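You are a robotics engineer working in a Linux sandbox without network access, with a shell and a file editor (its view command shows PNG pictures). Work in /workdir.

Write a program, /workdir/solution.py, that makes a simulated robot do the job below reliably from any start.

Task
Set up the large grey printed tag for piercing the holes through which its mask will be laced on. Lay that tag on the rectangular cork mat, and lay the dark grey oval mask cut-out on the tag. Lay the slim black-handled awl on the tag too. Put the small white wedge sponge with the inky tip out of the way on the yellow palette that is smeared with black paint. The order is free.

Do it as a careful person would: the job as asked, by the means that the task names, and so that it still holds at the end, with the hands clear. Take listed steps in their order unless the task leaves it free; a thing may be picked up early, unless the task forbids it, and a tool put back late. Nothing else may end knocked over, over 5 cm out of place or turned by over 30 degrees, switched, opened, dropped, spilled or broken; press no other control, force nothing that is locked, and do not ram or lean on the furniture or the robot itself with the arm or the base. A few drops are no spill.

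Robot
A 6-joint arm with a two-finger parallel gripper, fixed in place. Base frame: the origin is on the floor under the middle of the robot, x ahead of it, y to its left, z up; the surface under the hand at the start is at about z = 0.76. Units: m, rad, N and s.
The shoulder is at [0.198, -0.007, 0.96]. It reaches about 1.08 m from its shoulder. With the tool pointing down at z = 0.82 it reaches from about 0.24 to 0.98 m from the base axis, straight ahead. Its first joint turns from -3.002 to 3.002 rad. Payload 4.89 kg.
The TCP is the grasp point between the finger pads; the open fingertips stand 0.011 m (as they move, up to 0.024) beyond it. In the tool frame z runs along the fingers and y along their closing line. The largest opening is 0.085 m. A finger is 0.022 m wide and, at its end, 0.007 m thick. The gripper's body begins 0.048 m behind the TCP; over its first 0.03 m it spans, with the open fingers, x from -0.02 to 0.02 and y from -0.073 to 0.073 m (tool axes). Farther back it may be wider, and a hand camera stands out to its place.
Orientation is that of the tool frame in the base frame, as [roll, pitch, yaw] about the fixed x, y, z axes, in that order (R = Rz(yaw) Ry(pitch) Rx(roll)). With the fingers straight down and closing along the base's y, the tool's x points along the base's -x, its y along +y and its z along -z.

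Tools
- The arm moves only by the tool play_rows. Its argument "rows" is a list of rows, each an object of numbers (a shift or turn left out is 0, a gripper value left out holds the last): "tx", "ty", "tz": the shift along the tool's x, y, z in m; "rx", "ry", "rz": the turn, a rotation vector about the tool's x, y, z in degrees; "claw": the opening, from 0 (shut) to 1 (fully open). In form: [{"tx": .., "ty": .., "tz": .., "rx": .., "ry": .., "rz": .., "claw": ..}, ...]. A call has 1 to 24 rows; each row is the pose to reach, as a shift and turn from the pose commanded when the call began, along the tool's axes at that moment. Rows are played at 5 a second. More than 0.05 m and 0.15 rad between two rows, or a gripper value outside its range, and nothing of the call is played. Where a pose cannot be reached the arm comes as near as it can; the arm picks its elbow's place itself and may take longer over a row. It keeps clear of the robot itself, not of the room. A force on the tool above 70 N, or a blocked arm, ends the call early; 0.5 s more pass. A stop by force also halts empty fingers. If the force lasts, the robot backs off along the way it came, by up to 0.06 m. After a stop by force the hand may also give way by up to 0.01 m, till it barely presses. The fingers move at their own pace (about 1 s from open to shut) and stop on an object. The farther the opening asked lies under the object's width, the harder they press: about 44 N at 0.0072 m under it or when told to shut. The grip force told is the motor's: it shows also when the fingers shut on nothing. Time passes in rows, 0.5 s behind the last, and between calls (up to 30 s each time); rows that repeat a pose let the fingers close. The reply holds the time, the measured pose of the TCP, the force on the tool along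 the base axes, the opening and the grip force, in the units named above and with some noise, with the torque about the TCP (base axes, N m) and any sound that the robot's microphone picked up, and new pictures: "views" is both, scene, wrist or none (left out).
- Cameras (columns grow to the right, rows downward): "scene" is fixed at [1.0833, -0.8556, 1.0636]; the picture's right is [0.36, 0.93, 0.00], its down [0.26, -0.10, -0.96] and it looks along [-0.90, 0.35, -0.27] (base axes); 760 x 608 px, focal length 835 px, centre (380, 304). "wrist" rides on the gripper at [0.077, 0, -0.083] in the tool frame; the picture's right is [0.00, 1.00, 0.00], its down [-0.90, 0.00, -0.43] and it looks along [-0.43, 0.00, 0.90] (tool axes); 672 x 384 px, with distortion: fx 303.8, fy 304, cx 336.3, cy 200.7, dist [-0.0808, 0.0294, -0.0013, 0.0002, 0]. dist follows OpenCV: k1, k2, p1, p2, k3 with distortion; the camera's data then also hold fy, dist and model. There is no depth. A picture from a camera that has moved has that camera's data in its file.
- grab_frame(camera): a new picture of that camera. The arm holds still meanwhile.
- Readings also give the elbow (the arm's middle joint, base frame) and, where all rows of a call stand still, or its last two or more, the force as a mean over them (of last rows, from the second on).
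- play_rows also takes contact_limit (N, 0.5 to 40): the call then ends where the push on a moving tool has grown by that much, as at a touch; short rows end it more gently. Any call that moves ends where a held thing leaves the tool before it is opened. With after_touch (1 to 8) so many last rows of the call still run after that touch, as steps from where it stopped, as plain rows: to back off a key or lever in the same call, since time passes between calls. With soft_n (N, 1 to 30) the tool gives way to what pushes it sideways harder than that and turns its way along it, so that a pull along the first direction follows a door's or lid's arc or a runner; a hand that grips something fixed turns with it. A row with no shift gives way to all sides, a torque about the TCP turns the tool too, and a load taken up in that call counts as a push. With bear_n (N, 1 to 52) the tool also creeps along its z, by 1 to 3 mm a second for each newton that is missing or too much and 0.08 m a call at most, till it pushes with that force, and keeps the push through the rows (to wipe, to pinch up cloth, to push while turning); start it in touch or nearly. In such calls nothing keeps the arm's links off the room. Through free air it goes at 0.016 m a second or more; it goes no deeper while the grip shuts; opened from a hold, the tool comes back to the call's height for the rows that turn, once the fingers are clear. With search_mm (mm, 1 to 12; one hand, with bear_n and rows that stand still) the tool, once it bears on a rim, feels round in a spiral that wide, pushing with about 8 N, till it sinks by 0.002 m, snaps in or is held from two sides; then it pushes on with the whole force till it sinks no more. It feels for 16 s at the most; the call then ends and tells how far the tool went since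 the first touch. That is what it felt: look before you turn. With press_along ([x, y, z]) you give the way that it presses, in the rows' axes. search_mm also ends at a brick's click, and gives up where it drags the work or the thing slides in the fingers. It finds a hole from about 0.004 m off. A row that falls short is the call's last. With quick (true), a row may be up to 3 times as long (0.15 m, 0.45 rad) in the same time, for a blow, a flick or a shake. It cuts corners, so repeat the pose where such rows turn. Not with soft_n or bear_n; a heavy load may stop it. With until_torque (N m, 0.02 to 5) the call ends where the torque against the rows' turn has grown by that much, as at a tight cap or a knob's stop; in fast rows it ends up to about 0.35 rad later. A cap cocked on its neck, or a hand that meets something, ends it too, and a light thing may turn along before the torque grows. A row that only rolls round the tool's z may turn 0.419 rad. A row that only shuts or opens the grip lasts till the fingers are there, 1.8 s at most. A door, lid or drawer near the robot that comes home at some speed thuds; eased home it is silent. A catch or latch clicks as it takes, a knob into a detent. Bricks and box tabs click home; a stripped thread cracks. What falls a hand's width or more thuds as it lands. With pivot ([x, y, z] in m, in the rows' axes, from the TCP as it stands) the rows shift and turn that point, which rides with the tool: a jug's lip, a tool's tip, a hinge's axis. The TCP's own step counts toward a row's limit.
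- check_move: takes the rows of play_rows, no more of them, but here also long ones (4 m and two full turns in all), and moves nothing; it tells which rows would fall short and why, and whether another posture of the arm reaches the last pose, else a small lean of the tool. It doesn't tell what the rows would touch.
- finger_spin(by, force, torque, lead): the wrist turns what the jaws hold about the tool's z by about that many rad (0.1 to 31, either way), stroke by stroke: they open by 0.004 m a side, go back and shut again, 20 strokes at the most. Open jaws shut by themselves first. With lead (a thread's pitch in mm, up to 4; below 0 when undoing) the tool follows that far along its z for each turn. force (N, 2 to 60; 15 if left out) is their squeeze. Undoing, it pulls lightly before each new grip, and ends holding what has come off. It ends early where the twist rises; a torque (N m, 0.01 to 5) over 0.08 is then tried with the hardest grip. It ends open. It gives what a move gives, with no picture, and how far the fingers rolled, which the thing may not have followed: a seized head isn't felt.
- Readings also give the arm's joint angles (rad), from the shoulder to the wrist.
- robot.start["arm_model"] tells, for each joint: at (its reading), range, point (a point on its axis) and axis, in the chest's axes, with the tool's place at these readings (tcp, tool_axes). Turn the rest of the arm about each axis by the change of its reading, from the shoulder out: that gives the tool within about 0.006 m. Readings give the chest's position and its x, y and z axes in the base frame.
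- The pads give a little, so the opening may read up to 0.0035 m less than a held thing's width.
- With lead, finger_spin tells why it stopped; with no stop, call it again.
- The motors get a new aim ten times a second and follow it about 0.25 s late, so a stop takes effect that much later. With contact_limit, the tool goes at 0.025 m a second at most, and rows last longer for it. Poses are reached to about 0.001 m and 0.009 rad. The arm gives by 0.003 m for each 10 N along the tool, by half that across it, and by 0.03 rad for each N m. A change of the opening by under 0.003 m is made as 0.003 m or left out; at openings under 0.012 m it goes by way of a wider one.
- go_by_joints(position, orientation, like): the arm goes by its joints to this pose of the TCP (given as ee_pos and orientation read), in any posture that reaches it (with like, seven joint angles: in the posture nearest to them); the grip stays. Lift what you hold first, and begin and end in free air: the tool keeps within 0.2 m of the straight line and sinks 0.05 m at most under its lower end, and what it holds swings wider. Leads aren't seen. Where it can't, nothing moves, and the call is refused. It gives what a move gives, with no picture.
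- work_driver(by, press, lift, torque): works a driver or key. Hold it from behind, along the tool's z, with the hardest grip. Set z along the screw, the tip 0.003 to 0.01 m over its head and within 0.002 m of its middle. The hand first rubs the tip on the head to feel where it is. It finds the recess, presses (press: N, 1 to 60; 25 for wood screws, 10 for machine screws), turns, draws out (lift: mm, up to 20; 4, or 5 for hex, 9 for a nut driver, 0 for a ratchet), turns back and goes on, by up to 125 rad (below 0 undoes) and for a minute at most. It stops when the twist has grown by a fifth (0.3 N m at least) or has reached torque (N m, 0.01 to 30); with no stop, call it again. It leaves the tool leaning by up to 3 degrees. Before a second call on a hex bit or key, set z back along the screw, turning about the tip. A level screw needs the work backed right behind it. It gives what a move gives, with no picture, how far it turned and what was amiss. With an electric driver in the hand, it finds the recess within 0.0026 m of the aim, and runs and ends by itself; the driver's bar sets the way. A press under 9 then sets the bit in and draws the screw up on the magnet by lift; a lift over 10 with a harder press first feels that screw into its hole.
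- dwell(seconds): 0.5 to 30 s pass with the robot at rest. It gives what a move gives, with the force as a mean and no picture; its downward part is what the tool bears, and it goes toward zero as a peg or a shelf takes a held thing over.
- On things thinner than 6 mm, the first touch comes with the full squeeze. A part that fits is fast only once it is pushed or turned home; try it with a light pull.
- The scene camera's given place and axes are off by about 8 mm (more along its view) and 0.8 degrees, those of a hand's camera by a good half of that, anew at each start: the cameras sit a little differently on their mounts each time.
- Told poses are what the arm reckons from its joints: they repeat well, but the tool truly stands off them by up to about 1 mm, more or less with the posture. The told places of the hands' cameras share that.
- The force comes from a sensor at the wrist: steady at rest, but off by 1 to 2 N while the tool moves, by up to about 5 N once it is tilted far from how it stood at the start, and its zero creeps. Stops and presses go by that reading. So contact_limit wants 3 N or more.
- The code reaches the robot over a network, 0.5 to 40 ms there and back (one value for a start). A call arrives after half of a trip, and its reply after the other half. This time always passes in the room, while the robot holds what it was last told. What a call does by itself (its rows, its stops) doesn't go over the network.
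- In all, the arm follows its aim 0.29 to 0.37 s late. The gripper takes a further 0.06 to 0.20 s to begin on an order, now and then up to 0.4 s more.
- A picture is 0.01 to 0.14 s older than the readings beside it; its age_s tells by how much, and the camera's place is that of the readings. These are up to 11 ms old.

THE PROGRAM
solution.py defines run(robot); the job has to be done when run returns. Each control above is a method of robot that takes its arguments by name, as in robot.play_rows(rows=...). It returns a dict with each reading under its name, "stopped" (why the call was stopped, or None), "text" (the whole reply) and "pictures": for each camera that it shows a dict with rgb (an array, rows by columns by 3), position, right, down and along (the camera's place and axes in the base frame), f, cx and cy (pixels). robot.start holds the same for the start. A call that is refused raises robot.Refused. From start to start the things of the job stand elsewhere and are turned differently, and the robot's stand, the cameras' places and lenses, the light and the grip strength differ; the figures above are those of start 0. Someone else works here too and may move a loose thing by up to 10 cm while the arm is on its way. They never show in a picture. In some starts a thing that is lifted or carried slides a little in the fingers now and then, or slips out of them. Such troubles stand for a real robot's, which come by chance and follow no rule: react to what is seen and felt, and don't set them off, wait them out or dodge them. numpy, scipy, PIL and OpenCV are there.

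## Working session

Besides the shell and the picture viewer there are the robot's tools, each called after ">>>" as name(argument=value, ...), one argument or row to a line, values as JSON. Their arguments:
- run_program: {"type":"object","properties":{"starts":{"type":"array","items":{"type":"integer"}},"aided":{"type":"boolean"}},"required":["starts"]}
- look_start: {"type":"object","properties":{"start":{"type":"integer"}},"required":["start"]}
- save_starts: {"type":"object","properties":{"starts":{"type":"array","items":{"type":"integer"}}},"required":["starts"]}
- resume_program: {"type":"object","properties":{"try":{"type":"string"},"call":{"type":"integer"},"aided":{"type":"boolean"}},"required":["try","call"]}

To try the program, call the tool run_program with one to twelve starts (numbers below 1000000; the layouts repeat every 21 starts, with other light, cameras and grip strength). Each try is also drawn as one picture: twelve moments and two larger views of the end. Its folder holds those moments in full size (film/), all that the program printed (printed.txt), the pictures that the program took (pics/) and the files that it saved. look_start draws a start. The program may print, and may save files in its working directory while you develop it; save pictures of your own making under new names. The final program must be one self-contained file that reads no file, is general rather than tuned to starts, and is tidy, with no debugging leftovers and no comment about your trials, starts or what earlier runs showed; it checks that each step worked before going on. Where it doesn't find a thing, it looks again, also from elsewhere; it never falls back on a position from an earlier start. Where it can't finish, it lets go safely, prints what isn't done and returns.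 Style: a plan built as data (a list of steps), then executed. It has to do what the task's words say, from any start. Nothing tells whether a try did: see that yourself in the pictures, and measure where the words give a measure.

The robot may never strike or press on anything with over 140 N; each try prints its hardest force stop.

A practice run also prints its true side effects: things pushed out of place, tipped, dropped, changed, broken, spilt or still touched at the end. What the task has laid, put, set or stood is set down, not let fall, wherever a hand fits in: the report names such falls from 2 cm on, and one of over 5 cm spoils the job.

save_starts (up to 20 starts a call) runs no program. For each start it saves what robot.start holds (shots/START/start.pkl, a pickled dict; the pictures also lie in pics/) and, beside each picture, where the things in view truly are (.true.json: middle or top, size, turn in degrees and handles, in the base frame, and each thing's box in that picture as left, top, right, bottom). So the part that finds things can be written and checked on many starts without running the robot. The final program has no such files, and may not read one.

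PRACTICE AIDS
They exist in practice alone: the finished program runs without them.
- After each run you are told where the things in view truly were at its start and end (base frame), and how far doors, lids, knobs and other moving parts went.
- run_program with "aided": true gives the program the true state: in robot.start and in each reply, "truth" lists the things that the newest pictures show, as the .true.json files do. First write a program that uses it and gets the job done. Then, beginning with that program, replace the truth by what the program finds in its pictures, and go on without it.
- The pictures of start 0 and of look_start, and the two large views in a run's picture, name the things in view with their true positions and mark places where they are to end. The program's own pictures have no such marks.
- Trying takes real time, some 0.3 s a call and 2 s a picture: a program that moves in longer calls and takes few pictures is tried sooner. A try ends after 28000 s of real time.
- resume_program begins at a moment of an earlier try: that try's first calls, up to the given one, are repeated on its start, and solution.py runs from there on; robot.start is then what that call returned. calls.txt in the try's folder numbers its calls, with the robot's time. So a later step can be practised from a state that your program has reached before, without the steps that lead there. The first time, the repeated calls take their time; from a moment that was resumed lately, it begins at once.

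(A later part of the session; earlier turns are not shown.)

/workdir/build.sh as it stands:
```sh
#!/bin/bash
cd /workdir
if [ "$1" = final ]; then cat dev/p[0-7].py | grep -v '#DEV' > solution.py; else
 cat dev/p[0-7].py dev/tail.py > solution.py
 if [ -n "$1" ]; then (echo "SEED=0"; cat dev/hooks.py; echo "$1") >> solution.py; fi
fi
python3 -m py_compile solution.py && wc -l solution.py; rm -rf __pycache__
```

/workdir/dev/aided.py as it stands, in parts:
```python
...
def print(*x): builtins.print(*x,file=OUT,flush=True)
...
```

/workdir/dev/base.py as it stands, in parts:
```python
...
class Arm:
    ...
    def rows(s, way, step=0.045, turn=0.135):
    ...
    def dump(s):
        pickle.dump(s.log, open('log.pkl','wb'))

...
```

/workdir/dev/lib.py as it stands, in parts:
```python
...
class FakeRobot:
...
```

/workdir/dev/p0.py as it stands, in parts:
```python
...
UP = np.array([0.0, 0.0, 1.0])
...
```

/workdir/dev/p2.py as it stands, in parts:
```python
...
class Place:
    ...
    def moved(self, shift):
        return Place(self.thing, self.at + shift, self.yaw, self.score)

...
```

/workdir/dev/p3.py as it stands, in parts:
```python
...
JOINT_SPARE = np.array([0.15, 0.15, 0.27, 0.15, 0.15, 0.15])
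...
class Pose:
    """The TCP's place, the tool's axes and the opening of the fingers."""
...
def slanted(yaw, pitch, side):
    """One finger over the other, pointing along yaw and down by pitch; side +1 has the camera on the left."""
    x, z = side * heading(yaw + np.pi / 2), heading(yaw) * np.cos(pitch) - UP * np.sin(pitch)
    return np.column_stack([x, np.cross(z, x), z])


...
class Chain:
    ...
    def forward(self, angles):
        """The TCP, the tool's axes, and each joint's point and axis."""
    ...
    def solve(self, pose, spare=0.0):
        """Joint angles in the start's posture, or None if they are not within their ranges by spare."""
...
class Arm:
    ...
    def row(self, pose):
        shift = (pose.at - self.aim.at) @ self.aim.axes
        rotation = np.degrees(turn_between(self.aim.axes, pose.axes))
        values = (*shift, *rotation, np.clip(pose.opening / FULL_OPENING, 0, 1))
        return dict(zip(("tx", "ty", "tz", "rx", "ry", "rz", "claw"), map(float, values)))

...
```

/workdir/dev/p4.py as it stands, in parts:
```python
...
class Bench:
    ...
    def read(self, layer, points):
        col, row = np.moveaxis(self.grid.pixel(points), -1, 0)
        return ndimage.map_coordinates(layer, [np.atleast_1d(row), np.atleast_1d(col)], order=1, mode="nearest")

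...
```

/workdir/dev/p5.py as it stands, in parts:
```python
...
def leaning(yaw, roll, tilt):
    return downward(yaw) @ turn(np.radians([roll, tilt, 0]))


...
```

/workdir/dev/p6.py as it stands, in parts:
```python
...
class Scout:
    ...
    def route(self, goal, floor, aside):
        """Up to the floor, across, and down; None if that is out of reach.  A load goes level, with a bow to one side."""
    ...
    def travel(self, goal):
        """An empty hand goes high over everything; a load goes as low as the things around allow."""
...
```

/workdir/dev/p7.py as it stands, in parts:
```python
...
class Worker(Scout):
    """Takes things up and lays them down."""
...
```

```bash
cd /workdir/dev; cat tail.py hooks.py lib.py ed.py; cat story.py brief.py; tail -40 ../solution.py
```

```text
# ---- dev logging
import pickle, traceback
EXCL=None
OUT=open('out.txt','w'); LOG=[]; TRUTH={}; NOW={}
NAMES=dict(tag='printed tag',mat='cork piercing mat',mask='mask cut-out',awl='awl',sponge='wedge sponge',palette='paint palette')
def dev(*x): print(*x,file=OUT,flush=True)
def devshot(w,view): LOG[-1].update(pos=w.arm.pose.at,rot=w.arm.pose.axes,opening=w.arm.pose.opening,mount=w.mount.copy(),tag='survey' if w.bench is None else 'look'); w.bench and dev('  pic',len(LOG)-1)
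def devplace(label,p):
    t=TRUTH.get(NAMES[p.thing.name]); e=''
    if t: e='err %.0fmm'%(1000*gap(p.at,t.get('centre',t.get('top'))))
    dev('  %s %s %.2f'%(label,p.thing.name,p.score),np.round(p.at,4),'%.0f'%np.degrees(wrap(p.yaw)),e)
class Spy:
    def __init__(s,r): s.r=r; s.start=r.start; s.Refused=r.Refused; s.n=0
    def __getattr__(s,k):
        def call(**kw):
            rep=getattr(s.r,k)(**kw); s.n+=1
            if rep.get('stopped') and 'changed by' not in rep['stopped']: dev('  STOP call',s.n,rep['stopped'][:200])
            if k=='grab_frame': LOG.append(dict(pic=rep['pictures'][kw['camera']],truth=rep.get('truth'),call=s.n))
            for t in rep.get('truth') or []:
                n=t['name']
                if n=='blank tag' or 'top' in t and n!='cork piercing mat' or 'centre' in t and n=='cork piercing mat': continue
                c=np.array(t.get('centre',t.get('top')))
                if k=='grab_frame' or 'play' in k:
                    o=NOW.get(n)
                    if o is None: NOW[n]=c
                    elif np.linalg.norm(o-c)>0.004 and k=='grab_frame': dev('     [moved call %d] %s'%(s.n,n),o,'->',c,t.get('yaw'),t.get('tilt')); NOW[n]=c
                TRUTH[n]=t
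            return rep
        return call
DROP={}; SHOVE=False
#HOOKS
_run=run
def run(robot):
    try: _run(Spy(robot))
    except Exception: dev(traceback.format_exc()); print('CRASH',traceback.format_exc()[-300:])
    pickle.dump(LOG,open('log.pkl','wb'))

RNG=None
def rng(w):
    global RNG
    if RNG is None: RNG=np.random.default_rng(int(abs(w.robot.start['pictures']['scene']['position'][0])*1e7)+SEED)
    return RNG
_travel=Scout.travel
def travel(self,goal):
    if self.grip and self.grip.thing.name in DROP:
        lo,hi=DROP.pop(self.grip.thing.name); f=rng(self).uniform(lo,hi); dev('TEST drop at %.2f'%f)
        arm=self.arm; mv=arm.move
        def part(*way,**k):
            mv(*way[:max(1,int(len(way)*f))],**k); o=arm.aim
            arm.play([o.opened(0.05)]*4)
            if not isinstance(self.grip,Pinch):
                arm.play([arm.aim.moved(-arm.aim.axes[:,2]*0.05)],quick=True,stride=0.1)
            arm.play([arm.aim.opened(0)]*3)
            raise Trouble('test: the held thing left the tool')
        arm.move=part
        try: _travel(self,goal)
        finally: del arm.move
    _travel(self,goal)
Scout.travel=travel
_explore=Scout.explore
def explore(self):
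    _explore(self)
    if SHOVE:
        p=self.bench.places[TAG]; r=rng(self)
        while 1:
            sh=heading(r.uniform(0,6.28))*r.uniform(0.05,0.11); a=r.uniform(-1,1)*SHOVE
            q=Place(TAG,p.at+sh,p.yaw+a)
            if not self.bench.taken(q.filled(),TAG).any(): break
        dev('TEST shove',np.round(sh,3),round(np.degrees(a)))
        first=standing(p.at,downward(p.yaw+np.pi/2),[0.08],p.at[2])
        if not self.arm.chain.reaches(first): first=standing(p.at,downward(p.yaw-np.pi/2),[0.08],p.at[2])
        self.travel(first.moved(UP*0.06)); self.touch_down(first); o=self.arm.aim.moved(-UP*0.004)
        self.arm.move(o,Pose(o.at+sh,turn(UP*a)@o.axes,o.opening),stride=0.004,swing=0.03); self.arm.move(self.arm.aim.moved(UP*0.07))
Scout.explore=explore
import pickle, glob, time, sys, os
for f in sorted(glob.glob('/workdir/dev/p[0-9].py')):
    if os.path.basename(f)<=os.environ.get('UPTO','p9.py'): exec(compile(open(f).read(),f,'exec'))
RUNS=sorted(glob.glob('/workdir/runs/011_*'))+['/workdir/runs/010_start20']
def load(run, cal=True):
    L=pickle.load(open(run+'/log.pkl','rb')); mount=np.zeros(6); T={}
    for l in L:
        l['view']=View(l['pic'],mount,l['opening'])
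        l['T']={t['name']:t for t in (l.get('truth') or []) if not (t['name'] in ('printed tag','paint palette') and 'top' in t)}
        if l['tag']=='survey': T.update(l['T'])
    z=0.76
    if cal:
        if not os.path.exists(run+'/cal.pkl'):
            pickle.dump(calibrate([l['view'] for l in L if l['tag']=='survey'], np.array([0.38,-0.58,0.76])),open(run+'/cal.pkl','wb'))
        mount[:]=pickle.load(open(run+'/cal.pkl','rb'))
    return L,T,z
def save(name,im): cv2.imwrite(name,np.clip(im,0,255).astype(np.uint8)[...,::-1] if im.ndim==3 else np.clip(im,0,255).astype(np.uint8))
def tile(ims,cols):
    ims=list(ims)
    while len(ims)%cols: ims.append(ims[0]*0)
    return np.vstack([np.hstack(ims[i:i+cols]) for i in range(0,len(ims),cols)])
NAMES=dict(tag='printed tag',mat='cork piercing mat',mask='mask cut-out',awl='awl',sponge='wedge sponge',palette='paint palette')
def tpose(T,k):
    t=T.get(NAMES[k])
    if t is None: return None
    c=np.array(t.get('centre',t.get('top')),float)
    if k=='sponge':
        K=np.array(t['corners']); y=bearing(K[0]-K[3]+K[1]-K[2])
    else: y=np.radians(t['yaw']+(90 if k in('tag','mask') else 0))
    return c,y
def patch(v,c,y,hx,hy,res):
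    u,w=np.meshgrid(np.arange(-hx,hx,res),np.arange(hy,-hy,-res))
    r,s=v.sample(c+u[...,None]*heading(y)+w[...,None]*heading(y+np.pi/2)); r[~s]*=0.5
    r[len(r)//2,::8]=(0,255,0); r[::8,r.shape[1]//2]=(0,255,0)
    return r
EXCL=None
TH=dict(tag=TAG,mat=MAT,mask=MASK,awl=AWL,sponge=SPONGE,palette=PALETTE)
def tplace(T,k):
    p=tpose(T,k)
    if p is None: return None
    c,y=p; t=T[NAMES[k]]
    z=t['foot_top_z'][0] if 'foot_top_z' in t else (0.76 if k=='mat' else t['top_z']-0.019)
    return Place(TH[k],at_height(c,z),y+(np.radians(-45) if k=='palette' else 0))
def both(k,V,centre,reach,t):
    global EXCL
    EXCL=None; p=find(TH[k],V,at_height(centre,t.at[2]),reach); EXCL=t.at; q=find(TH[k],V,at_height(centre,t.at[2]),reach); EXCL=None
    return p,q
def crop(V,p,half=0.06,pitch=0.0006):
    g=Grid(p.at+UP*p.thing.rise,half,pitch)
    st=np.array([np.where(s[...,None],a,np.nan) for a,s in [v.level(g) for v in V]])
    import warnings; warnings.simplefilter('ignore')
    rgb=np.nan_to_num(np.nanmedian(st,0)).astype(np.uint8).copy()
    cv2.polylines(rgb,[np.rint(g.pixel(p.outline)).astype(np.int32)],True,(0,255,0)); cv2.putText(rgb,'%.2f'%p.score,(2,14),0,0.5,(0,255,255),1)
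    return rgb
RUNS2=sorted(glob.glob('/workdir/runs/014_*'))
def dev(*a): print(*a)
def devplace(label,p): print(' ',label,p.thing.name,'%.2f'%p.score,np.round(p.at,4),'%.0f'%np.degrees(wrap(p.yaw)))
def devshot(*a): pass
class FakeRobot:
    def __init__(s,n): s.start=pickle.load(open(f'/workdir/shots/{n%21}/start.pkl','rb'))
def offline(run,redo=False):
    """Worker with the bench of a run"""
    run=glob.glob('/workdir/runs/'+run+'*')[0]
    L=pickle.load(open(run+'/log.pkl','rb')); w=Worker(FakeRobot(int(run.split('start')[1])))
    w.mount[:]=L[-1]['mount']
    for l in L: l['view']=View(l['pic'],w.mount,l['opening'])
    V=[l['view'] for l in L if l['tag']=='survey']
    w.centre[2]=float(open(run+'/out.txt').readline().split()[1])
    f=run+'/bench.pkl'
    if redo or not os.path.exists(f):
        w.bench=Bench(V,w.centre)
        for thing in (MAT, PALETTE, TAG, MASK, AWL, SPONGE):
            place = w.bench.search(thing, V); devplace('survey',place)
            if place.score >= thing.least_score: w.bench.take_out(place); w.bench.places[thing] = place
        b=w.bench; d=dict(b.__dict__); d['places']={t.name:(p.at,p.yaw,p.score) for t,p in b.places.items()}; d['grid']=b.grid.__dict__
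        pickle.dump(d,open(f,'wb'))
    d=pickle.load(open(f,'rb')); b=w.bench=Bench.__new__(Bench); b.__dict__.update(d); b.grid=Grid(**d['grid'])
    b.places={TH[k]:Place(TH[k],*v) for k,v in d['places'].items()}
    return w,L,V
def benchpic(w,V,name='/tmp/b.png',extra=None):
    b=w.bench; g=Grid(b.grid.centre,b.grid.half,0.001)
    st=np.array([np.where(s[...,None],a,np.nan) for a,s in [v.level(g) for v in V]],np.float16)
    import warnings; warnings.simplefilter('ignore')
    rgb=np.nan_to_num(np.nanmedian(st,0)).astype(np.uint8).copy()
    for p in b.clutter:
        c=cv2.applyColorMap(np.uint8([[min((p[2]-b.table)/0.15,1)*255]]),cv2.COLORMAP_JET)[0,0][::-1]
        cv2.circle(rgb,tuple(np.rint(g.pixel(p)).astype(int).tolist()),1,c.tolist(),-1)
    for p in b.places.values(): cv2.polylines(rgb,[np.rint(g.pixel(p.outline)).astype(np.int32)],True,(0,255,0))
    if extra is not None:
        for p in extra: cv2.circle(rgb,tuple(np.rint(g.pixel(p)).astype(int).tolist()),1,(255,0,255),-1)
    save(name,rgb)
def sub(p,a,b,c=None):
    """replace a by b, or the stretch from a up to (not including) b by c"""
    p='/workdir/dev/'+p; s=open(p).read()
    assert s.count(a)==1,(s.count(a),a)
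    if c is None: s=s.replace(a,b)
    else:
        i=s.index(a); j=s.index(b,i) if b else len(s); s=s[:i]+c+s[j:]
    open(p,'w').write(s)
import sys,glob,re
for d in sorted(glob.glob('/workdir/runs/'+sys.argv[1]+'*')):
    print('###',d[14:]); last=None; n=0
    a,b=(int(sys.argv[2]),int(sys.argv[3])) if len(sys.argv)>2 else (0,999)
    for l in open(d+'/out.txt').read().replace('np.float64','').split('\n'):
        if re.match(r'  pic|   push F|  survey|  spot|over |travel|confirm|touch|table|took',l): continue
        l=re.sub(r' +',' ',l); l=re.sub(r'\[moved call (\d+)\] (.*?) \[.*-> ',r'c\1 \2 ',l).replace(' None None','').replace('; the commanded pose is now the measured one','')
        if l!=last and a<=n<b: print(l[:140])
        n+=l!=last; last=l
import sys,glob,re
for d in sorted(glob.glob('/workdir/runs/'+sys.argv[1]+'*')):
    L=open(d+'/out.txt').read().replace('np.float64','').split('\n')
    print('###',d[14:],L[0][:12])
    print('  confirm',' '.join('%s:%s'%(l.split()[1][:3],l.split()[2]) for l in L if l.startswith('confirm')))
    print('  plans',' | '.join(re.sub(r' cost [-0-9.]+| grip|plan |room ','',l) for l in L if l.startswith('plan')))
    print('  F',' '.join(l.split()[-1] for l in L if l.startswith(('took sponge','over sponge'))),'travel',' '.join('%s/%s'%(l.split()[-5],l.split()[-1]) for l in L if l.startswith('travel')),'over',' '.join(l.split()[-1] for l in L if l.startswith('overhang')))
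    low={}
    for l in L:
        m=re.match(r'  (spot|survey) (\w+) ([0-9.]+)',l)
        if m: low.setdefault(m[2],[]).append(float(m[3]))
    print('  min',{k:min(v) for k,v in low.items()})
    n={}
    for l in L:
        m=re.match(r' +\[moved call \d+\] ([a-z -]+) \[',l)
        if m: n[m[1]]=n.get(m[1],0)+1
        if 'TROUBLE' in l or 'Error' in l: print('  ',l[:140])
    print('  moved',n)
def travel(self,goal):
    if self.grip and self.grip.thing.name in DROP:
        lo,hi=DROP.pop(self.grip.thing.name); f=rng(self).uniform(lo,hi); dev('TEST drop at %.2f'%f)
        arm=self.arm; mv=arm.move
        def part(*way,**k):
            mv(*way[:max(1,int(len(way)*f))],**k); o=arm.aim
            arm.play([o.opened(0.05)]*4)
            if not isinstance(self.grip,Pinch):
                arm.play([arm.aim.moved(-arm.aim.axes[:,2]*0.05)],quick=True,stride=0.1)
            arm.play([arm.aim.opened(0)]*3)
            raise Trouble('test: the held thing left the tool')
        arm.move=part
        try: _travel(self,goal)
        finally: del arm.move
    _travel(self,goal)
Scout.travel=travel
_explore=Scout.explore
def explore(self):
    _explore(self)
    if SHOVE:
        p=self.bench.places[TAG]; r=rng(self)
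        while 1:
            sh=heading(r.uniform(0,6.28))*r.uniform(0.05,0.11); a=r.uniform(-1,1)*SHOVE
            q=Place(TAG,p.at+sh,p.yaw+a)
            if not self.bench.taken(q.filled(),TAG).any(): break
        dev('TEST shove',np.round(sh,3),round(np.degrees(a)))
        first=standing(p.at,downward(p.yaw+np.pi/2),[0.08],p.at[2])
        if not self.arm.chain.reaches(first): first=standing(p.at,downward(p.yaw-np.pi/2),[0.08],p.at[2])
        self.travel(first.moved(UP*0.06)); self.touch_down(first); o=self.arm.aim.moved(-UP*0.004)
        self.arm.move(o,Pose(o.at+sh,turn(UP*a)@o.axes,o.opening),stride=0.004,swing=0.03); self.arm.move(self.arm.aim.moved(UP*0.07))
Scout.explore=explore

def run(robot):
    w=Worker(robot); a=w.arm; print(np.round(a.aim.at,3),a.chain.base)
    for yaw,at in ((-19,[0.10,-0.46,0.775]),(-137,[0.33,-0.32,0.775])):
        g=Pose(np.array(at),slanted(np.radians(yaw),0.61,-1),0.028); w.centre[2]=0.76
        way=w.route(g.moved(UP*0.08),0.9,0); way=way[1::len(way)//8+1]+way[-2:]+[g]
        t=time.time(); r=robot.check_move(rows=[a.row(p) for p in way]); print(len(way),time.time()-t,{k:v for k,v in r.items() if k not in ('pictures',)})
import time
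```

>>> run_program(
  starts=[132],
  aided=true,
)

```text
start 132: the program ran to its end; ended at 0 s after 2 calls; force stops 0; side effects: none; picture: runs/022_start132/film.png
truly, at the start (base frame, m): printed tag middle [0.455, -0.482, 0.761], turned -137.0 degrees; cork piercing mat top [0.7, -0.58, 0.768], turned -135.0 degrees; mask cut-out middle [0.46, -0.629, 0.804], turned -135.0 degrees; awl middle [0.196, -0.468, 0.767], turned 33.0 degrees; wedge sponge middle [0.265, -0.553, 0.767]; paint palette middle [0.336, -0.725, 0.765], turned -135.0 degrees; rubber roller middle [0.109, -0.643, 0.777], turned to -0.0 degrees (shut 0.0, open 360.0); ink roller middle [0.077, -0.611, 0.77], turned -135.0 degrees; coffee mug middle [0.258, -0.677, 0.81], turned -127.0 degrees; computer mouse middle [0.141, -0.725, 0.773], turned -135.0 degrees; plastic cup middle [0.218, -0.786, 0.797], turned -135.0 degrees; plastic spatula middle [0.274, -0.73, 0.764], turned -135.0 degrees; rinse jar middle [0.28, -0.823, 0.813], turned -135.0 degrees; short eyelash yarn middle [0.362, -0.593, 0.761]; plastic card middle [0.328, -0.752, 0.767], turned -135.0 degrees; cord offcut middle [0.374, -0.666, 0.761]
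truly, at the end (base frame, m): printed tag middle [0.455, -0.482, 0.761], turned -137.0 degrees; cork piercing mat top [0.7, -0.58, 0.768], turned -135.0 degrees; mask cut-out middle [0.46, -0.629, 0.804], turned -135.0 degrees; awl middle [0.196, -0.468, 0.767], turned 33.0 degrees; wedge sponge middle [0.265, -0.553, 0.767]; paint palette middle [0.336, -0.725, 0.765], turned -135.0 degrees; rubber roller middle [0.109, -0.643, 0.777], turned to -0.0 degrees (shut 0.0, open 360.0); ink roller middle [0.077, -0.611, 0.77], turned -135.0 degrees; coffee mug middle [0.258, -0.677, 0.81], turned -127.0 degrees; computer mouse middle [0.141, -0.725, 0.773], turned -135.0 degrees; plastic cup middle [0.218, -0.786, 0.797], turned -135.0 degrees; plastic spatula middle [0.274, -0.73, 0.764], turned -135.0 degrees; rinse jar middle [0.28, -0.823, 0.813], turned -135.0 degrees; short eyelash yarn middle [0.362, -0.593, 0.761]; plastic card middle [0.328, -0.752, 0.767], turned -135.0 degrees; cord offcut middle [0.374, -0.666, 0.761]
truly, parts that move: rubber roller turns from 0 (shut) to 360 (open) degrees: -0 at the start, -0 to -0 on the way, -0 at the end
 None, 'text': 'every row is in reach', 'every row is in reach': '', 'truth': [{'name': 'printed tag', 'centre': [0.455, -0.482, 0.761], 'size': [0.088, 0.171, 0.001], 'yaw': -137.0, 'tilt': 0, 'foot_top_z': [0.76, 0.761]}, {'name': 'cork piercing mat', 'top': [0.7, -0.58, 0.768], 'size': [0.2, 0.114], 'yaw': -135.0}, {'name': 'mask cut-out', 'centre': [0.46, -0.629, 0.804], 'size': [0.051, 0.076, 0.001], 'yaw': -135.0, 'tilt': 0, 'foot_top_z': [0.803, 0.804]}, {'name': 'awl', 'centre': [0.196, -0.468, 0.767], 'size': [0.176, 0.014, 0.014], 'yaw': 33.0, 'tilt': 0, 'foot_top_z': [0.76, 0.774]}, {'name': 'wedge sponge',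 'centre': [0.265, -0.553, 0.767], 'corners': [[0.275, -0.568, 0.762], [0.287, -0.544, 0.764], [0.244, -0.536, 0.765], [0.235, -0.556, 0.761]], 'top_z': 0.779}, {'name': 'paint palette', 'centre': [0.336, -0.725, 0.765], 'size': [0.106, 0.103, 0.009], 'yaw': -135.0, 'tilt': 0, 'foot_top_z': [0.76, 0.769]}, {'name': 'rubber roller', 'centre': [0.109, -0.643, 0.777], 'moves': 'turns', 'axis': [-0.71, -0.71, 0.0], 'pivot': [0.109, -0.643, 0.777], 'now': -0.0, 'shut_open': [0.0, 360.0]}, {'name': 'ink roller', 'centre': [0.077, -0.611, 0.77], 'size': [0.066, 0.098, 0.02], 'yaw': -135.0, 'tilt': 0, 'foot_top_z': [0.76, 0.78]}, {'name': 'coffee mug', 'centre': [0.258, -0.677, 0.81], 'size': [0.12, 0.089, 0.1], 'yaw': -127.0, 'tilt': 0, 'foot_top_z': [0.76, 0.861]}, {'name': 'computer mouse', 'centre': [0.141, -0.725, 0.773], 'size': [0.062, 0.098, 0.025], 'yaw': -135.0, 'tilt': 0, 'foot_top_z': [0.76, 0.785]}, {'name': 'plastic cup', 'centre': [0.218, -0.786, 0.797], 'size': [0.062, 0.06, 0.073], 'yaw': -135.0, 'tilt': 0, 'foot_top_z': [0.76, 0.833]}, {'name': 'plastic spatula', 'centre': [0.274, -0.73, 0.764], 'size': [0.107, 0.069, 0.012], 'yaw': -135.0, 'tilt': 4, 'foot_top_z': [0.756, 0.772]}, {'name': 'rinse jar', 'centre': [0.28, -0.823, 0.813], 'size': [0.08, 0.078, 0.106], 'yaw': -135.0, 'tilt': 0, 'foot_top_z': [0.76, 0.866]}, {'name': 'short eyelash yarn', 'centre': [0.362, -0.593, 0.761], 'corners': [[0.407, -0.577, 0.761], [0.407, -0.577, 0.761], [0.315, -0.601, 0.761], [0.315, -0.601, 0.761]], 'top_z': 0.761}, {'name': 'plastic card', 'centre': [0.328, -0.752, 0.767], 'size': [0.064, 0.045, 0.001], 'yaw': -135.0, 'tilt': 0, 'foot_top_z': [0.766, 0.767]}, {'name': 'cord offcut', 'centre': [0.374, -0.666, 0.761], 'corners': [[0.392, -0.656, 0.761], [0.392, -0.656, 0.761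], [0.357, -0.675, 0.761], [0.357, -0.675, 0.761]], 'top_z': 0.761}]}
```

```bash
cd /workdir/runs/022_start132; cut -c1-700 printed.txt; cat calls.txt | cut -c1-300; cd ..; grep -h "fell short" -B6 020_*/out.txt | cut -c1-160 | head -80
```

```text
[ 0.123 -0.604  1.048] [6.0e-02 1.2e-05 0.0e+00]
10 0.23401999473571777 {'stopped': None, 'text': 'would fall short: row 5, 6, 7, 8, 9, 10 (row 5: joint 6 at its end (1 is at the shoulder); short by 0.011 m and 1.902 rad; another posture of the arm reaches the last pose)', 'would fall short': 'row 5, 6, 7, 8, 9, 10 (row 5: joint 6 at its end (1 is at the shoulder); short by 0.011 m and 1.902 rad; another posture of the arm reaches the last pose)', 'truth': [{'name': 'printed tag', 'centre': [0.455, -0.482, 0.761], 'size': [0.088, 0.171, 0.001], 'yaw': -137.0, 'tilt': 0, 'foot_top_z': [0.76, 0.761]}, {'name': 'cork piercing mat', 'top': [0.7, -0.58, 0.768], 'size': [0.2, 0.114], 'yaw': -135.0}, {'name': 'mask cut-out', 'centre': [0.46, -0.6
9 0.11288762092590332 {'stopped': None, 'text': 'every row is in reach', 'every row is in reach': '', 'truth': [{'name': 'printed tag', 'centre': [0.455, -0.482, 0.761], 'size': [0.088, 0.171, 0.001], 'yaw': -137.0, 'tilt': 0, 'foot_top_z': [0.76, 0.761]}, {'name': 'cork piercing mat', 'top': [0.7, -0.58, 0.768], 'size': [0.2, 0.114], 'yaw': -135.0}, {'name': 'mask cut-out', 'centre': [0.46, -0.629, 0.804], 'size': [0.051, 0.076, 0.001], 'yaw': -135.0, 'tilt': 0, 'foot_top_z': [0.803, 0.804]}, {'name': 'awl', 'centre': [0.196, -0.468, 0.767], 'size': [0.176, 0.014, 0.014], 'yaw': 33.0, 'tilt': 0, 'foot_top_z': [0.76, 0.774]}, {'name': 'wedge sponge', 'centre': [0.265, -0.553, 0.767], 'corner
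1 0.1 s check_move
2 0.1 s check_move
confirm mask 0.92
   push F -0.3 z 0.7866
     [moved call 391] mask cut-out [ 0.134 -0.467  0.761] -> [ 0.134 -0.46   0.761] 173.0 0
  pic 107
  spot mask 0.37 [ 0.1341 -0.4614  0.7605] -97 err 1mm
plan mask room 0.0140 cost 0.0137 bite 353 0.019 -1 lay -43
TROUBLE the arm fell short
  pic 108
  spot tag 0.81 [ 0.6659 -0.5967  0.7685] 47 err 0mm
TROUBLE the arm fell short
  pic 109
  spot tag 0.81 [ 0.6659 -0.5971  0.7685] 47 err 0mm
  pic 110
  spot mask 0.37 [ 0.1333 -0.4615  0.7605] -95 err 2mm
plan mask room 0.0140 cost 0.0137 bite 355 0.019 -1 lay -43
TROUBLE the arm fell short
  pic 111
  spot tag 0.81 [ 0.6659 -0.5971  0.7685] 47 err 0mm
TROUBLE the arm fell short
  pic 112
  spot tag 0.81 [ 0.6659 -0.5971  0.7685] 47 err 0mm
TROUBLE the arm fell short
  pic 113
  spot tag 0.81 [ 0.6659 -0.5975  0.7685] 47 err 0mm
TROUBLE the arm fell short
  pic 114
  spot tag 0.81 [ 0.6667 -0.5975  0.7685] 47 err 1mm
TROUBLE the arm fell short
--
   push F 3.4 z 0.7845
   push F 3.1 z 0.7844
     [moved call 204] printed tag [ 0.329 -0.451  0.761] -> [ 0.315 -0.327  0.761] -83.0 0
  pic 53
  spot tag 0.86 [ 0.3162 -0.3286  0.7605] 6 err 2mm
plan tag room 0.0140 cost 0.0000 bite 6 0 -1 lay -135
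TROUBLE the arm fell short
  pic 54
  spot mat 0.89 [ 0.6653 -0.6162  0.7605] 45 err 1mm
  pic 55
  spot tag 0.84 [ 0.3154 -0.3282  0.7605] 6 err 1mm
  spot tag 0.84 [ 0.3154 -0.3278  0.7605] 6 err 1mm
plan tag room 0.0140 cost 0.0000 bite 6 0 -1 lay -135
TROUBLE the arm fell short
  pic 56
  spot mat 0.88 [ 0.6653 -0.6162  0.7605] 45 err 1mm
  pic 57
  spot tag 0.84 [ 0.3154 -0.3278  0.7605] 6 err 1mm
  spot tag 0.84 [ 0.3154 -0.3278  0.7605] 6 err 1mm
plan tag room 0.0140 cost 0.0000 bite 6 0 -1 lay -135
TROUBLE the arm fell short
  pic 58
  spot mat 0.87 [ 0.6653 -0.617   0.7605] 45 err 2mm
  pic 59
  spot tag 0.86 [ 0.3154 -0.3278  0.7605] 6 err 1mm
  spot tag 0.86 [ 0.3154 -0.3278  0.7605] 6 err 1mm
plan tag room 0.0140 cost 0.0000 bite 6 0 -1 lay -135
TROUBLE the arm fell short
  pic 60
  spot mat 0.88 [ 0.6653 -0.6162  0.7605] 45 err 1mm
  pic 61
  spot tag 0.84 [ 0.3154 -0.3286  0.7605] 6 err 2mm
  spot tag 0.85 [ 0.3154 -0.3282  0.7605] 6 err 1mm
plan tag room 0.0140 cost 0.0000 bite 6 0 -1 lay -135
TROUBLE the arm fell short
  pic 62
  spot mat 0.88 [ 0.6653 -0.6162  0.7605] 45 err 1mm
  pic 63
  spot tag 0.84 [ 0.3162 -0.3278  0.7605] 6 err 1mm
  spot tag 0.84 [ 0.3162 -0.3278  0.7605] 6 err 1mm
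plan tag room 0.0140 cost 0.0000 bite 6 0 -1 lay -135
TROUBLE the arm fell short
  pic 64
  spot mat 0.88 [ 0.6653 -0.6162  0.7605] 45 err 1mm
  pic 65
  spot tag 0.84 [ 0.3154 -0.3278  0.7605] 6 err 1mm
  spot tag 0.84 [ 0.3154 -0.3278  0.7605] 6 err 1mm
plan tag room 0.0140 cost 0.0000 bite 6 0 -1 lay -135
TROUBLE the arm fell short
  pic 66
  spot mat 0.88 [ 0.6653 -0.6162  0.7605] 45 err 1mm
```

```bash
cd /workdir/dev; cat > /tmp/t1.py <<'E'
exec(open('/workdir/dev/lib.py').read())
r=FakeRobot(132); m=r.start['arm_model']
for k in m: print(k,np.round(m[k],3).tolist())
w=Worker(r); a=w.arm; w.centre[2]=0.76
print(r.start['joint angles'], a.chain.home)
for yaw,at in ((-19,[0.10,-0.46,0.775]),(-137,[0.33,-0.32,0.775])):
    g=Pose(np.array(at),slanted(np.radians(yaw),0.61,-1),0.028)
    way=w.route(g.moved(UP*0.08),0.9,0); way=way[1::len(way)//8+1]+way[-2:]+[g]
    for p in way:
        q=a.chain.solve(p); print(np.round(p.at,3), None if q is None else np.round(q,2))
    print()
E
python3 /tmp/t1.py; grep -n "" /workdir/runs/020_start13*/calls.txt | grep -i "short" | head; sed -n 200,215p /workdir/runs/020_start133/calls.txt | cut -c1-200
```

```text
at [-1.158, 0.013, 0.0, 1.847, 1.861, 1.571, -1.159]
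range [[-2.967, 2.967], [-1.658, 1.955], [0.0, 0.0], [0.035, 2.862], [-1.152, 4.765], [-2.967, 2.967], [-3.054, 3.054]]
point [[0.06, 0.0, 0.0], [0.186, 0.055, 0.0], [0.186, 0.055, 0.0], [0.069, -0.002, 0.425], [0.219, -0.346, 0.313], [0.336, -0.295, 0.313], [0.376, -0.387, 0.213]]
axis [[0.0, 0.0, 1.0], [0.916, 0.401, 0.0], [0.0, 0.0, 0.0], [0.916, 0.401, 0.0], [-0.916, -0.401, 0.0], [-0.401, 0.916, -0.001], [0.0, -0.001, -1.0]]
200 575.2 s play_rows
201 575.2 s grab_frame
202 588.7 s play_rows
203 590.8 s play_rows
204 592.2 s play_rows
205 593.0 s play_rows
206 598.1 s play_rows
207 598.1 s grab_frame
208 608.2 s play_rows
209 613.6 s play_rows
210 615.2 s play_rows
211 615.2 s grab_frame
212 627.5 s play_rows
213 632.1 s play_rows
214 633.1 s play_rows
215 633.9 s play_rowsTraceback (most recent call last):
  File "/tmp/t1.py", line 3, in <module>
    for k in m: print(k,np.round(m[k],3).tolist())
                        ~~~~~~~~^^^^^^^^
    return _wrapfunc(a, 'round', decimals=decimals, out=out)
    return _wrapit(obj, method, *args, **kwds)
    result = getattr(arr, method)(*args, **kwds)
numpy._core._exceptions._UFuncOutputCastingError: Cannot cast ufunc 'multiply' output from dtype('float64') to dtype('bool') with casting rule 'same_kind'
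```

```bash
cd /workdir/dev; sed -i 's/for k in m: print(k,np.round(m\[k\],3).tolist())/print({k:m[k] for k in m if k not in ("at","range","point","axis")})/' /tmp/t1.py; python3 /tmp/t1.py
```

```text
{'slides': [False, False, False, False, False, False, False], 'tcp': [0.3758, -0.387, 0.0712], 'tool_axes': [[-1.0, -0.0017, 0.0], [-0.0017, 1.0, -0.0009], [0.0, -0.0009, -1.0]]}
[-1.157, 0.012, 0.0, 1.848, 1.861, 1.571, -1.159] [-1.15768  0.01257  1.84743  1.86087  1.57115 -1.15942]
[ 0.368 -0.391  1.024] [-1.19  0.02  1.86  1.86  1.55 -1.05]
[ 0.327 -0.409  0.989] [-1.35  0.03  1.93  1.88  1.42 -0.5 ]
[ 0.287 -0.423  0.96 ] [-1.51  0.05  1.99  1.9   1.29  0.05]
[ 0.248 -0.434  0.938] [-1.67  0.07  2.06  1.92  1.16  0.6 ]
[ 0.209 -0.443  0.921] [-1.83  0.09  2.13  1.94  1.03  1.15]
[ 0.169 -0.451  0.909] [-1.99  0.1   2.2   1.95  0.9   1.7 ]
[ 0.127 -0.457  0.902] [-2.15  0.12  2.26  1.97  0.77  2.25]
[ 0.1  -0.46  0.9 ] [-2.25  0.13  2.3   1.98  0.69  2.58]
[ 0.1   -0.46   0.855] [-2.25  0.25  2.34  2.14  0.69  2.58]
[ 0.1   -0.46   0.775] [-2.25  0.49  2.37  2.41  0.69  2.58]

[ 0.372 -0.383  1.012] [-1.12  0.03  1.88  1.9   1.64 -1.06]
[ 0.365 -0.374  0.977] [-1.06  0.07  1.94  1.98  1.79 -0.85]
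[ 0.357 -0.365  0.949] [-0.99  0.1   2.01  2.06  1.94 -0.65]
[ 0.349 -0.355  0.927] [-0.92  0.14  2.07  2.14  2.08 -0.44]
[ 0.341 -0.344  0.912] [-0.85  0.18  2.14  2.22  2.23 -0.24]
[ 0.335 -0.333  0.903] [-0.79  0.22  2.2   2.3   2.38 -0.03]
[ 0.33 -0.32  0.9 ] [-0.72  0.25  2.27  2.37  2.52  0.18]
[ 0.33 -0.32  0.9 ] [-0.72  0.25  2.27  2.37  2.52  0.18]
[ 0.33  -0.32   0.855] [-0.72  0.37  2.29  2.52  2.52  0.18]
[ 0.33  -0.32   0.775] [-0.72  0.61  2.3   2.76  2.52  0.18]
```

```bash
cd /workdir; cat > /tmp/probe.py <<'E'

def run(robot):
    w=Worker(robot); a=w.arm; print(np.round(a.aim.at,3),a.chain.base); w.centre[2]=0.76
    for yaw,at,side in ((6,[0.245,-0.336,0.775],-1),(-19,[0.10,-0.46,0.775],-1)):
        g=Pose(np.array(at),slanted(np.radians(yaw),0.61,side),0.028)
        try: w.travel(g.moved(UP*0.2))
        except Trouble as t: print('T',t,a.reading['text'][:400])
        print('at',np.round(a.aim.at,3),a.reading['joint angles'])
        for dz in (0.15,0.1,0.05,0.0):
            p=g.moved(UP*dz); r=robot.check_move(rows=[a.row(p)]); print(yaw,dz,np.round(a.chain.solve(p),2),r['text'][:300])
E
./build.sh "$(cat /tmp/probe.py)"
```

```text
1587 solution.py
```

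>>> run_program(
  starts=[133],
  aided=true,
)

```text
start 133: the program ran to its end; ended at 6 s after 10 calls; force stops 0; side effects: none; picture: runs/023_start133/film.png
truly, at the start (base frame, m): printed tag middle [0.42, -0.517, 0.761], turned -137.0 degrees; cork piercing mat top [0.665, -0.615, 0.768], turned -135.0 degrees; mask cut-out middle [0.424, -0.665, 0.804], turned -135.0 degrees; awl middle [0.189, -0.462, 0.767], turned -121.0 degrees; wedge sponge middle [0.23, -0.588, 0.767]; paint palette middle [0.3, -0.761, 0.765], turned -135.0 degrees; ink roller middle [0.041, -0.647, 0.77], turned -135.0 degrees; rubber roller middle [0.073, -0.679, 0.777], turned to -0.0 degrees (shut 0.0, open 360.0); coffee mug middle [0.223, -0.712, 0.81], turned -127.0 degrees; short eyelash yarn middle [0.327, -0.628, 0.761]; computer mouse middle [0.106, -0.76, 0.773], turned -135.0 degrees; plastic spatula middle [0.238, -0.765, 0.764], turned -135.0 degrees; plastic cup middle [0.183, -0.821, 0.797], turned -135.0 degrees; long eyelash yarn middle [0.338, -0.733, 0.761]; thread spool middle [0.424, -0.665, 0.782], turned -135.0 degrees
truly, at the end (base frame, m): printed tag middle [0.42, -0.517, 0.761], turned -137.0 degrees; cork piercing mat top [0.665, -0.615, 0.768], turned -135.0 degrees; mask cut-out middle [0.424, -0.665, 0.804], turned -135.0 degrees; awl middle [0.189, -0.462, 0.767], turned -121.0 degrees; wedge sponge middle [0.23, -0.588, 0.767]; paint palette middle [0.3, -0.761, 0.765], turned -135.0 degrees; short eyelash yarn middle [0.327, -0.628, 0.761]; ink roller middle [0.041, -0.647, 0.77], turned -135.0 degrees; coffee mug middle [0.223, -0.712, 0.81], turned -127.0 degrees; rubber roller middle [0.073,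 -0.679, 0.777], turned to -0.0 degrees (shut 0.0, open 360.0); leaf stencil middle [0.52, -0.366, 0.761], its own corners [[0.53, -0.233, 0.761], [0.413, -0.285, 0.761], [0.509, -0.499, 0.76], [0.626, -0.447, 0.761]], 100% lying open; thread spool middle [0.424, -0.665, 0.782], turned -135.0 degrees; painted sheet middle [0.537, -0.284, 0.76], its own corners [[0.517, -0.165, 0.76], [0.418, -0.264, 0.76], [0.558, -0.404, 0.761], [0.657, -0.305, 0.76]], 100% lying open; computer mouse middle [0.106, -0.76, 0.773], turned -135.0 degrees; long eyelash yarn middle [0.338, -0.733, 0.761]; plastic spatula middle [0.238, -0.765, 0.764], turned -135.0 degrees
truly, parts that move: rubber roller turns from 0 (shut) to 360 (open) degrees: -0 at the start, -0 to -0 on the way, -0 at the end
034 m and 0.89 rad; no clear posture reaches the last pose from here; it does with the tool turned by [0.087, 0.192, 0.157] rad about the base axes)
6 0.1 [-1.99  0.03  2.46  1.87  0.78  2.35] would fall short: row 1 (row 1: the arm would meet the robot's body; short by 0.043 m and 0.82 rad; no clear posture reaches the last pose from here; it does with the tool turned by [0.087, 0.192, 0.157] rad about the base axes)
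6 0.05 [-1.99  0.2   2.51  2.08  0.78  2.35] would fall short: row 1 (row 1: the arm would meet the robot's body; short by 0.051 m and 0.733 rad; no clear posture reaches the last pose from here; it does with the tool turned by [-0.035, 0.262, 0.0] rad about the base axes)
6 0.0 [-1.99  0.39  2.53  2.29  0.78  2.35] would fall short: row 1 (row 1: the arm would meet the robot's body; short by 0.057 m and 0.646 rad; no clear posture reaches the last pose from here; it does with the tool turned by [-0.157, -0.017, -0.209] rad about the base axes)
T the arm fell short time_s: 5.9
ee_pos: [0.1749, -0.3782, 0.9696]
orientation: [2.831, -0.38, 1.028]
contact_force: [-0.8, 0.0, 1.0]
moment: [0.02, -0.04, 0.03]
opening: 0.0504
finger_force: 0.1
joint angles: [-1.883, -0.14, 0.0, 2.152, 1.712, 1.183, 0.232]
elbow: [0.0849, 0.054, 1.381]
out of reach, approached as far as the arm can: row 2 (row 2: the arm would meet the robot's body; short by 0.004 m and 0.122 rad)
j
at [ 0.175 -0.378  0.97 ] [-1.883, -0.14, 0.0, 2.152, 1.712, 1.183, 0.232]
-19 0.15 [-2.25  0.08  2.28  1.9   0.69  2.58] would fall short: row 1 (row 1: the arm would meet the robot's body; short by 0.084 m and 1.937 rad; no clear posture reaches the last pose from here; it does with the tool turned by [-0.175, -0.489, 0.0] rad about the base axes)
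-19 0.1 [-2.25  0.2   2.33  2.07  0.69  2.58] would fall short: row 1 (row 1: the arm would meet the robot's body; short by 0.103 m and 1.937 rad; no clear posture reaches the last pose from here; it does with the tool turned by [-0.175, -0.489, 0.0] rad about the base axes)
-19 0.05 [-2.25  0.34  2.36  2.24  0.69  2.58] would fall short: row 1 (row 1: the arm would meet the robot's body; short by 0.129 m and 1.937 rad; no clear posture reaches the last pose from here; it does with the tool turned by [-0.314, -0.279, -0.297] rad about the base axes)
-19 0.0 [-2.25  0.49  2.37  2.41  0.69  2.58] would fall short: row 1 (row 1: the arm would meet the robot's body; short by 0.159 m and 1.955 rad; another posture of the arm reaches the last pose)
```

View /workdir/runs/023_start133/film.png

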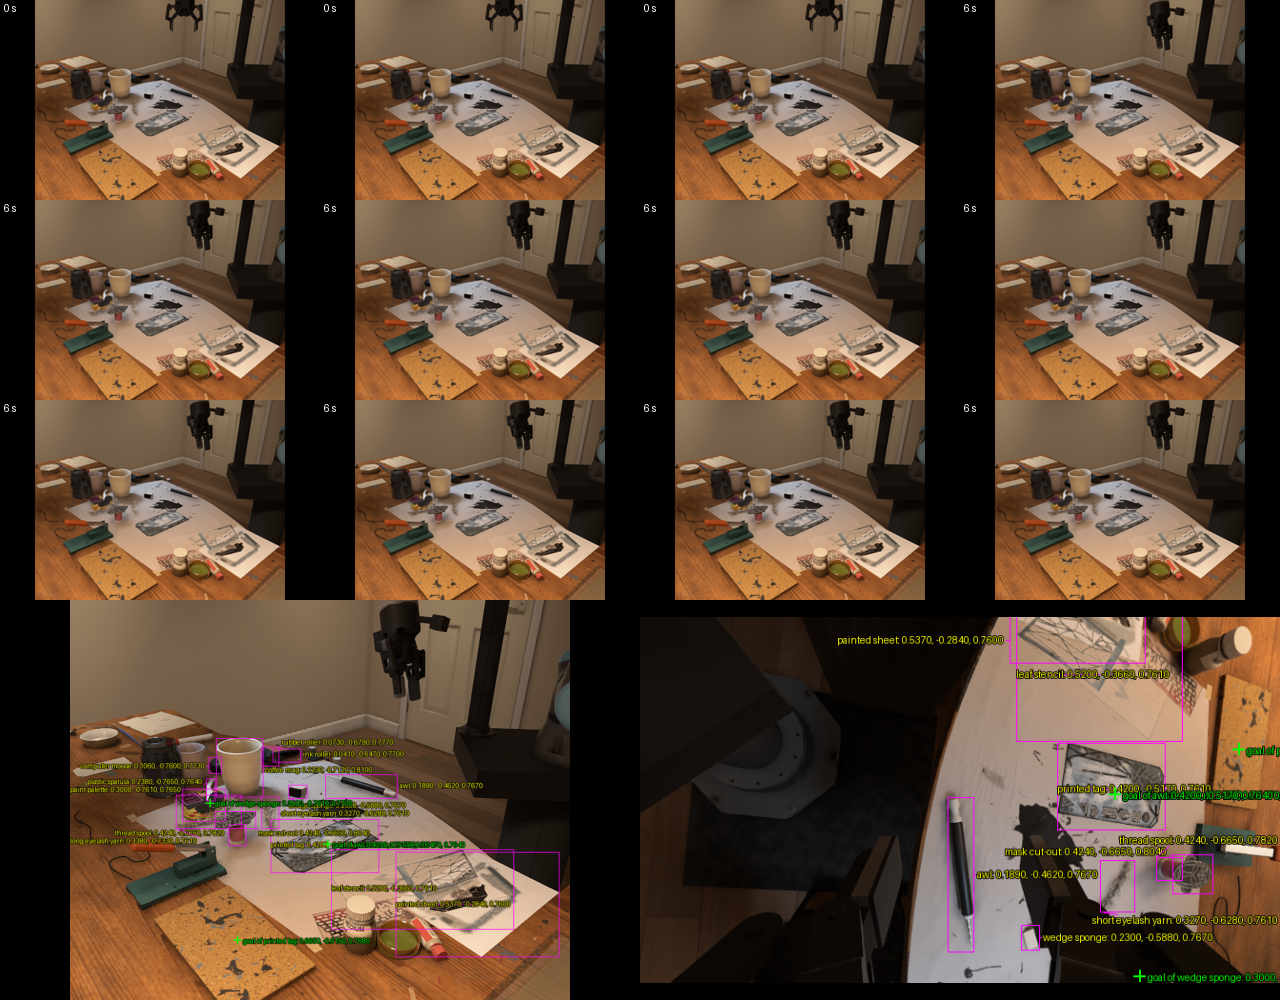

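```bash
cd /workdir/runs/023_start133; cut -c1-400 printed.txt | head -30; ls film
```

```text
[ 0.102 -0.457  1.012] [5.99e-02 1.20e-05 0.00e+00]
T the arm fell short time_s: 4.7
ee_pos: [0.1749, -0.3782, 0.9696]
orientation: [2.831, -0.38, 1.028]
contact_force: [-0.7, 0.3, 1.1]
moment: [-0.02, -0.02, 0.02]
opening: 0.0584
finger_force: 0.2
joint angles: [-1.883, -0.14, 0.0, 2.152, 1.712, 1.183, 0.232]
elbow: [0.0849, 0.054, 1.381]
out of reach, approached as far as the arm can: row 20 (row 20: the arm would meet the robot's body; short by 0.003 m and 0.07 rad)
at [ 0.175 -0.378  0.97 ] [-1.883, -0.14, 0.0, 2.152, 1.712, 1.183, 0.232]
6 0.15 [-1.99 -0.1   2.4   1.68  0.78  2.35] would fall short: row 1 (row 1: the arm would meet the robot's body; short by 0.034 m and 0.89 rad; no clear posture reaches the last pose from here; it does with the tool turned by [0.087, 0.192, 0.157] rad about the base axes)
6 0.1 [-1.99  0.03  2.46  1.87  0.78  2.35] would fall short: row 1 (row 1: the arm would meet the robot's body; short by 0.043 m and 0.82 rad; no clear posture reaches the last pose from here; it does with the tool turned by [0.087, 0.192, 0.157] rad about the base axes)
6 0.05 [-1.99  0.2   2.51  2.08  0.78  2.35] would fall short: row 1 (row 1: the arm would meet the robot's body; short by 0.051 m and 0.733 rad; no clear posture reaches the last pose from here; it does with the tool turned by [-0.035, 0.262, 0.0] rad about the base axes)
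6 0.0 [-1.99  0.39  2.53  2.29  0.78  2.35] would fall short: row 1 (row 1: the arm would meet the robot's body; short by 0.057 m and 0.646 rad; no clear posture reaches the last pose from here; it does with the tool turned by [-0.157, -0.017, -0.209] rad about the base axes)
T the arm fell short time_s: 5.9
ee_pos: [0.1749, -0.3782, 0.9696]
orientation: [2.831, -0.38, 1.028]
contact_force: [-0.8, 0.0, 1.0]
moment: [0.02, -0.04, 0.03]
opening: 0.0504
finger_force: 0.1
joint angles: [-1.883, -0.14, 0.0, 2.152, 1.712, 1.183, 0.232]
elbow: [0.0849, 0.054, 1.381]
out of reach, approached as far as the arm can: row 2 (row 2: the arm would meet the robot's body; short by 0.004 m and 0.122 rad)
j
at [ 0.175 -0.378  0.97 ] [-1.883, -0.14, 0.0, 2.152, 1.712, 1.183, 0.232]
-19 0.15 [-2.25  0.08  2.28  1.9   0.69  2.58] would fall short: row 1 (row 1: the arm would meet the robot's body; short by 0.084 m and 1.937 rad; no clear posture reaches the last pose from here; it does with the tool turned by [-0.175, -0.489, 0.0] rad about the base axes)
-19 0.1 [-2.25  0.2   2.33  2.07  0.69  2.58] would fall short: row 1 (row 1: the arm would meet the robot's body; short by 0.103 m and 1.937 rad; no clear posture reaches the last pose from here; it does with the tool turned by [-0.175, -0.489, 0.0] rad about the base axes)
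00_0s.png
01_0s.png
02_0s.png
03_6s.png
04_6s.png
05_6s.png
06_6s.png
07_6s.png
08_6s.png
09_6s.png
10_6s.png
11_6s.png
```

```bash
cd /workdir; cat > /tmp/probe.py <<'E'

import re
def run(robot):
    w=Worker(robot); a=w.arm; c=a.chain; w.centre[2]=0.76
    r=np.random.default_rng(0); out=[]
    q0=np.array(robot.start['joint angles'])[c.real]
    while len(out)<700:
        at=np.array([r.uniform(-0.05,0.6),r.uniform(-0.75,-0.2),r.uniform(0.77,1.0)])
        if r.random()<0.6: axes=slanted(r.uniform(0,6.28),r.uniform(0.6,1.1),r.choice([-1,1]))
        else: axes=leaning(r.uniform(0,6.28),r.uniform(-18,18),r.uniform(-36,36))
        q=c.solve(Pose(at,axes,0.03),JOINT_SPARE)
        if q is None: continue
        qs=[q0+(q-q0)*k/16 for k in range(1,17)]; rows=[]; last=np.zeros(3)
        for x in qs:
            p=Pose(*c.forward(x)[:2],0.03); row=a.row(p); v=np.array([row[k] for k in ('rx','ry','rz')]); n=np.linalg.norm(v)
            alt=v*(n-360)/max(n,1e-9)
            if np.linalg.norm(alt-last)<np.linalg.norm(v-last): v=alt
            last=v; row.update(rx=float(v[0]),ry=float(v[1]),rz=float(v[2])); rows.append(row)
        try: t=robot.check_move(rows=rows)['text']
        except robot.Refused as e: t='REF '+str(e)
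        out.append((np.array(qs),t))
    pickle.dump((robot.start,out),open('probe.pkl','wb'))
E
./build.sh "$(cat /tmp/probe.py)"
```

```text
1599 solution.py
```

>>> run_program(
  starts=[133],
)

```text
start 133: the program ran to its end; ended at 6 s after 700 calls; force stops 0; side effects: none; picture: runs/024_start133/film.png
truly, at the start (base frame, m): printed tag middle [0.42, -0.517, 0.761], turned -137.0 degrees; cork piercing mat top [0.665, -0.615, 0.768], turned -135.0 degrees; mask cut-out middle [0.424, -0.665, 0.804], turned -135.0 degrees; awl middle [0.189, -0.462, 0.767], turned -121.0 degrees; wedge sponge middle [0.23, -0.588, 0.767]; paint palette middle [0.3, -0.761, 0.765], turned -135.0 degrees; ink roller middle [0.041, -0.647, 0.77], turned -135.0 degrees; rubber roller middle [0.073, -0.679, 0.777], turned to -0.0 degrees (shut 0.0, open 360.0); coffee mug middle [0.223, -0.712, 0.81], turned -127.0 degrees; short eyelash yarn middle [0.327, -0.628, 0.761]; computer mouse middle [0.106, -0.76, 0.773], turned -135.0 degrees; plastic spatula middle [0.238, -0.765, 0.764], turned -135.0 degrees; plastic cup middle [0.183, -0.821, 0.797], turned -135.0 degrees; long eyelash yarn middle [0.338, -0.733, 0.761]; thread spool middle [0.424, -0.665, 0.782], turned -135.0 degrees
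truly, at the end (base frame, m): printed tag middle [0.42, -0.517, 0.761], turned -137.0 degrees; cork piercing mat top [0.665, -0.615, 0.768], turned -135.0 degrees; mask cut-out middle [0.424, -0.665, 0.804], turned -135.0 degrees; awl middle [0.189, -0.462, 0.767], turned -121.0 degrees; wedge sponge middle [0.23, -0.588, 0.767]; paint palette middle [0.3, -0.761, 0.765], turned -135.0 degrees; ink roller middle [0.041, -0.647, 0.77], turned -135.0 degrees; rubber roller middle [0.073, -0.679, 0.777], turned to -0.0 degrees (shut 0.0, open 360.0); coffee mug middle [0.223, -0.712, 0.81], turned -127.0 degrees; short eyelash yarn middle [0.327, -0.628, 0.761]; computer mouse middle [0.106, -0.76, 0.773], turned -135.0 degrees; plastic spatula middle [0.238, -0.765, 0.764], turned -135.0 degrees; plastic cup middle [0.183, -0.821, 0.797], turned -135.0 degrees; long eyelash yarn middle [0.338, -0.733, 0.761]; thread spool middle [0.424, -0.665, 0.782], turned -135.0 degrees
truly, parts that move: rubber roller turns from 0 (shut) to 360 (open) degrees: -0 at the start, -0 to -0 on the way, -0 at the end
```

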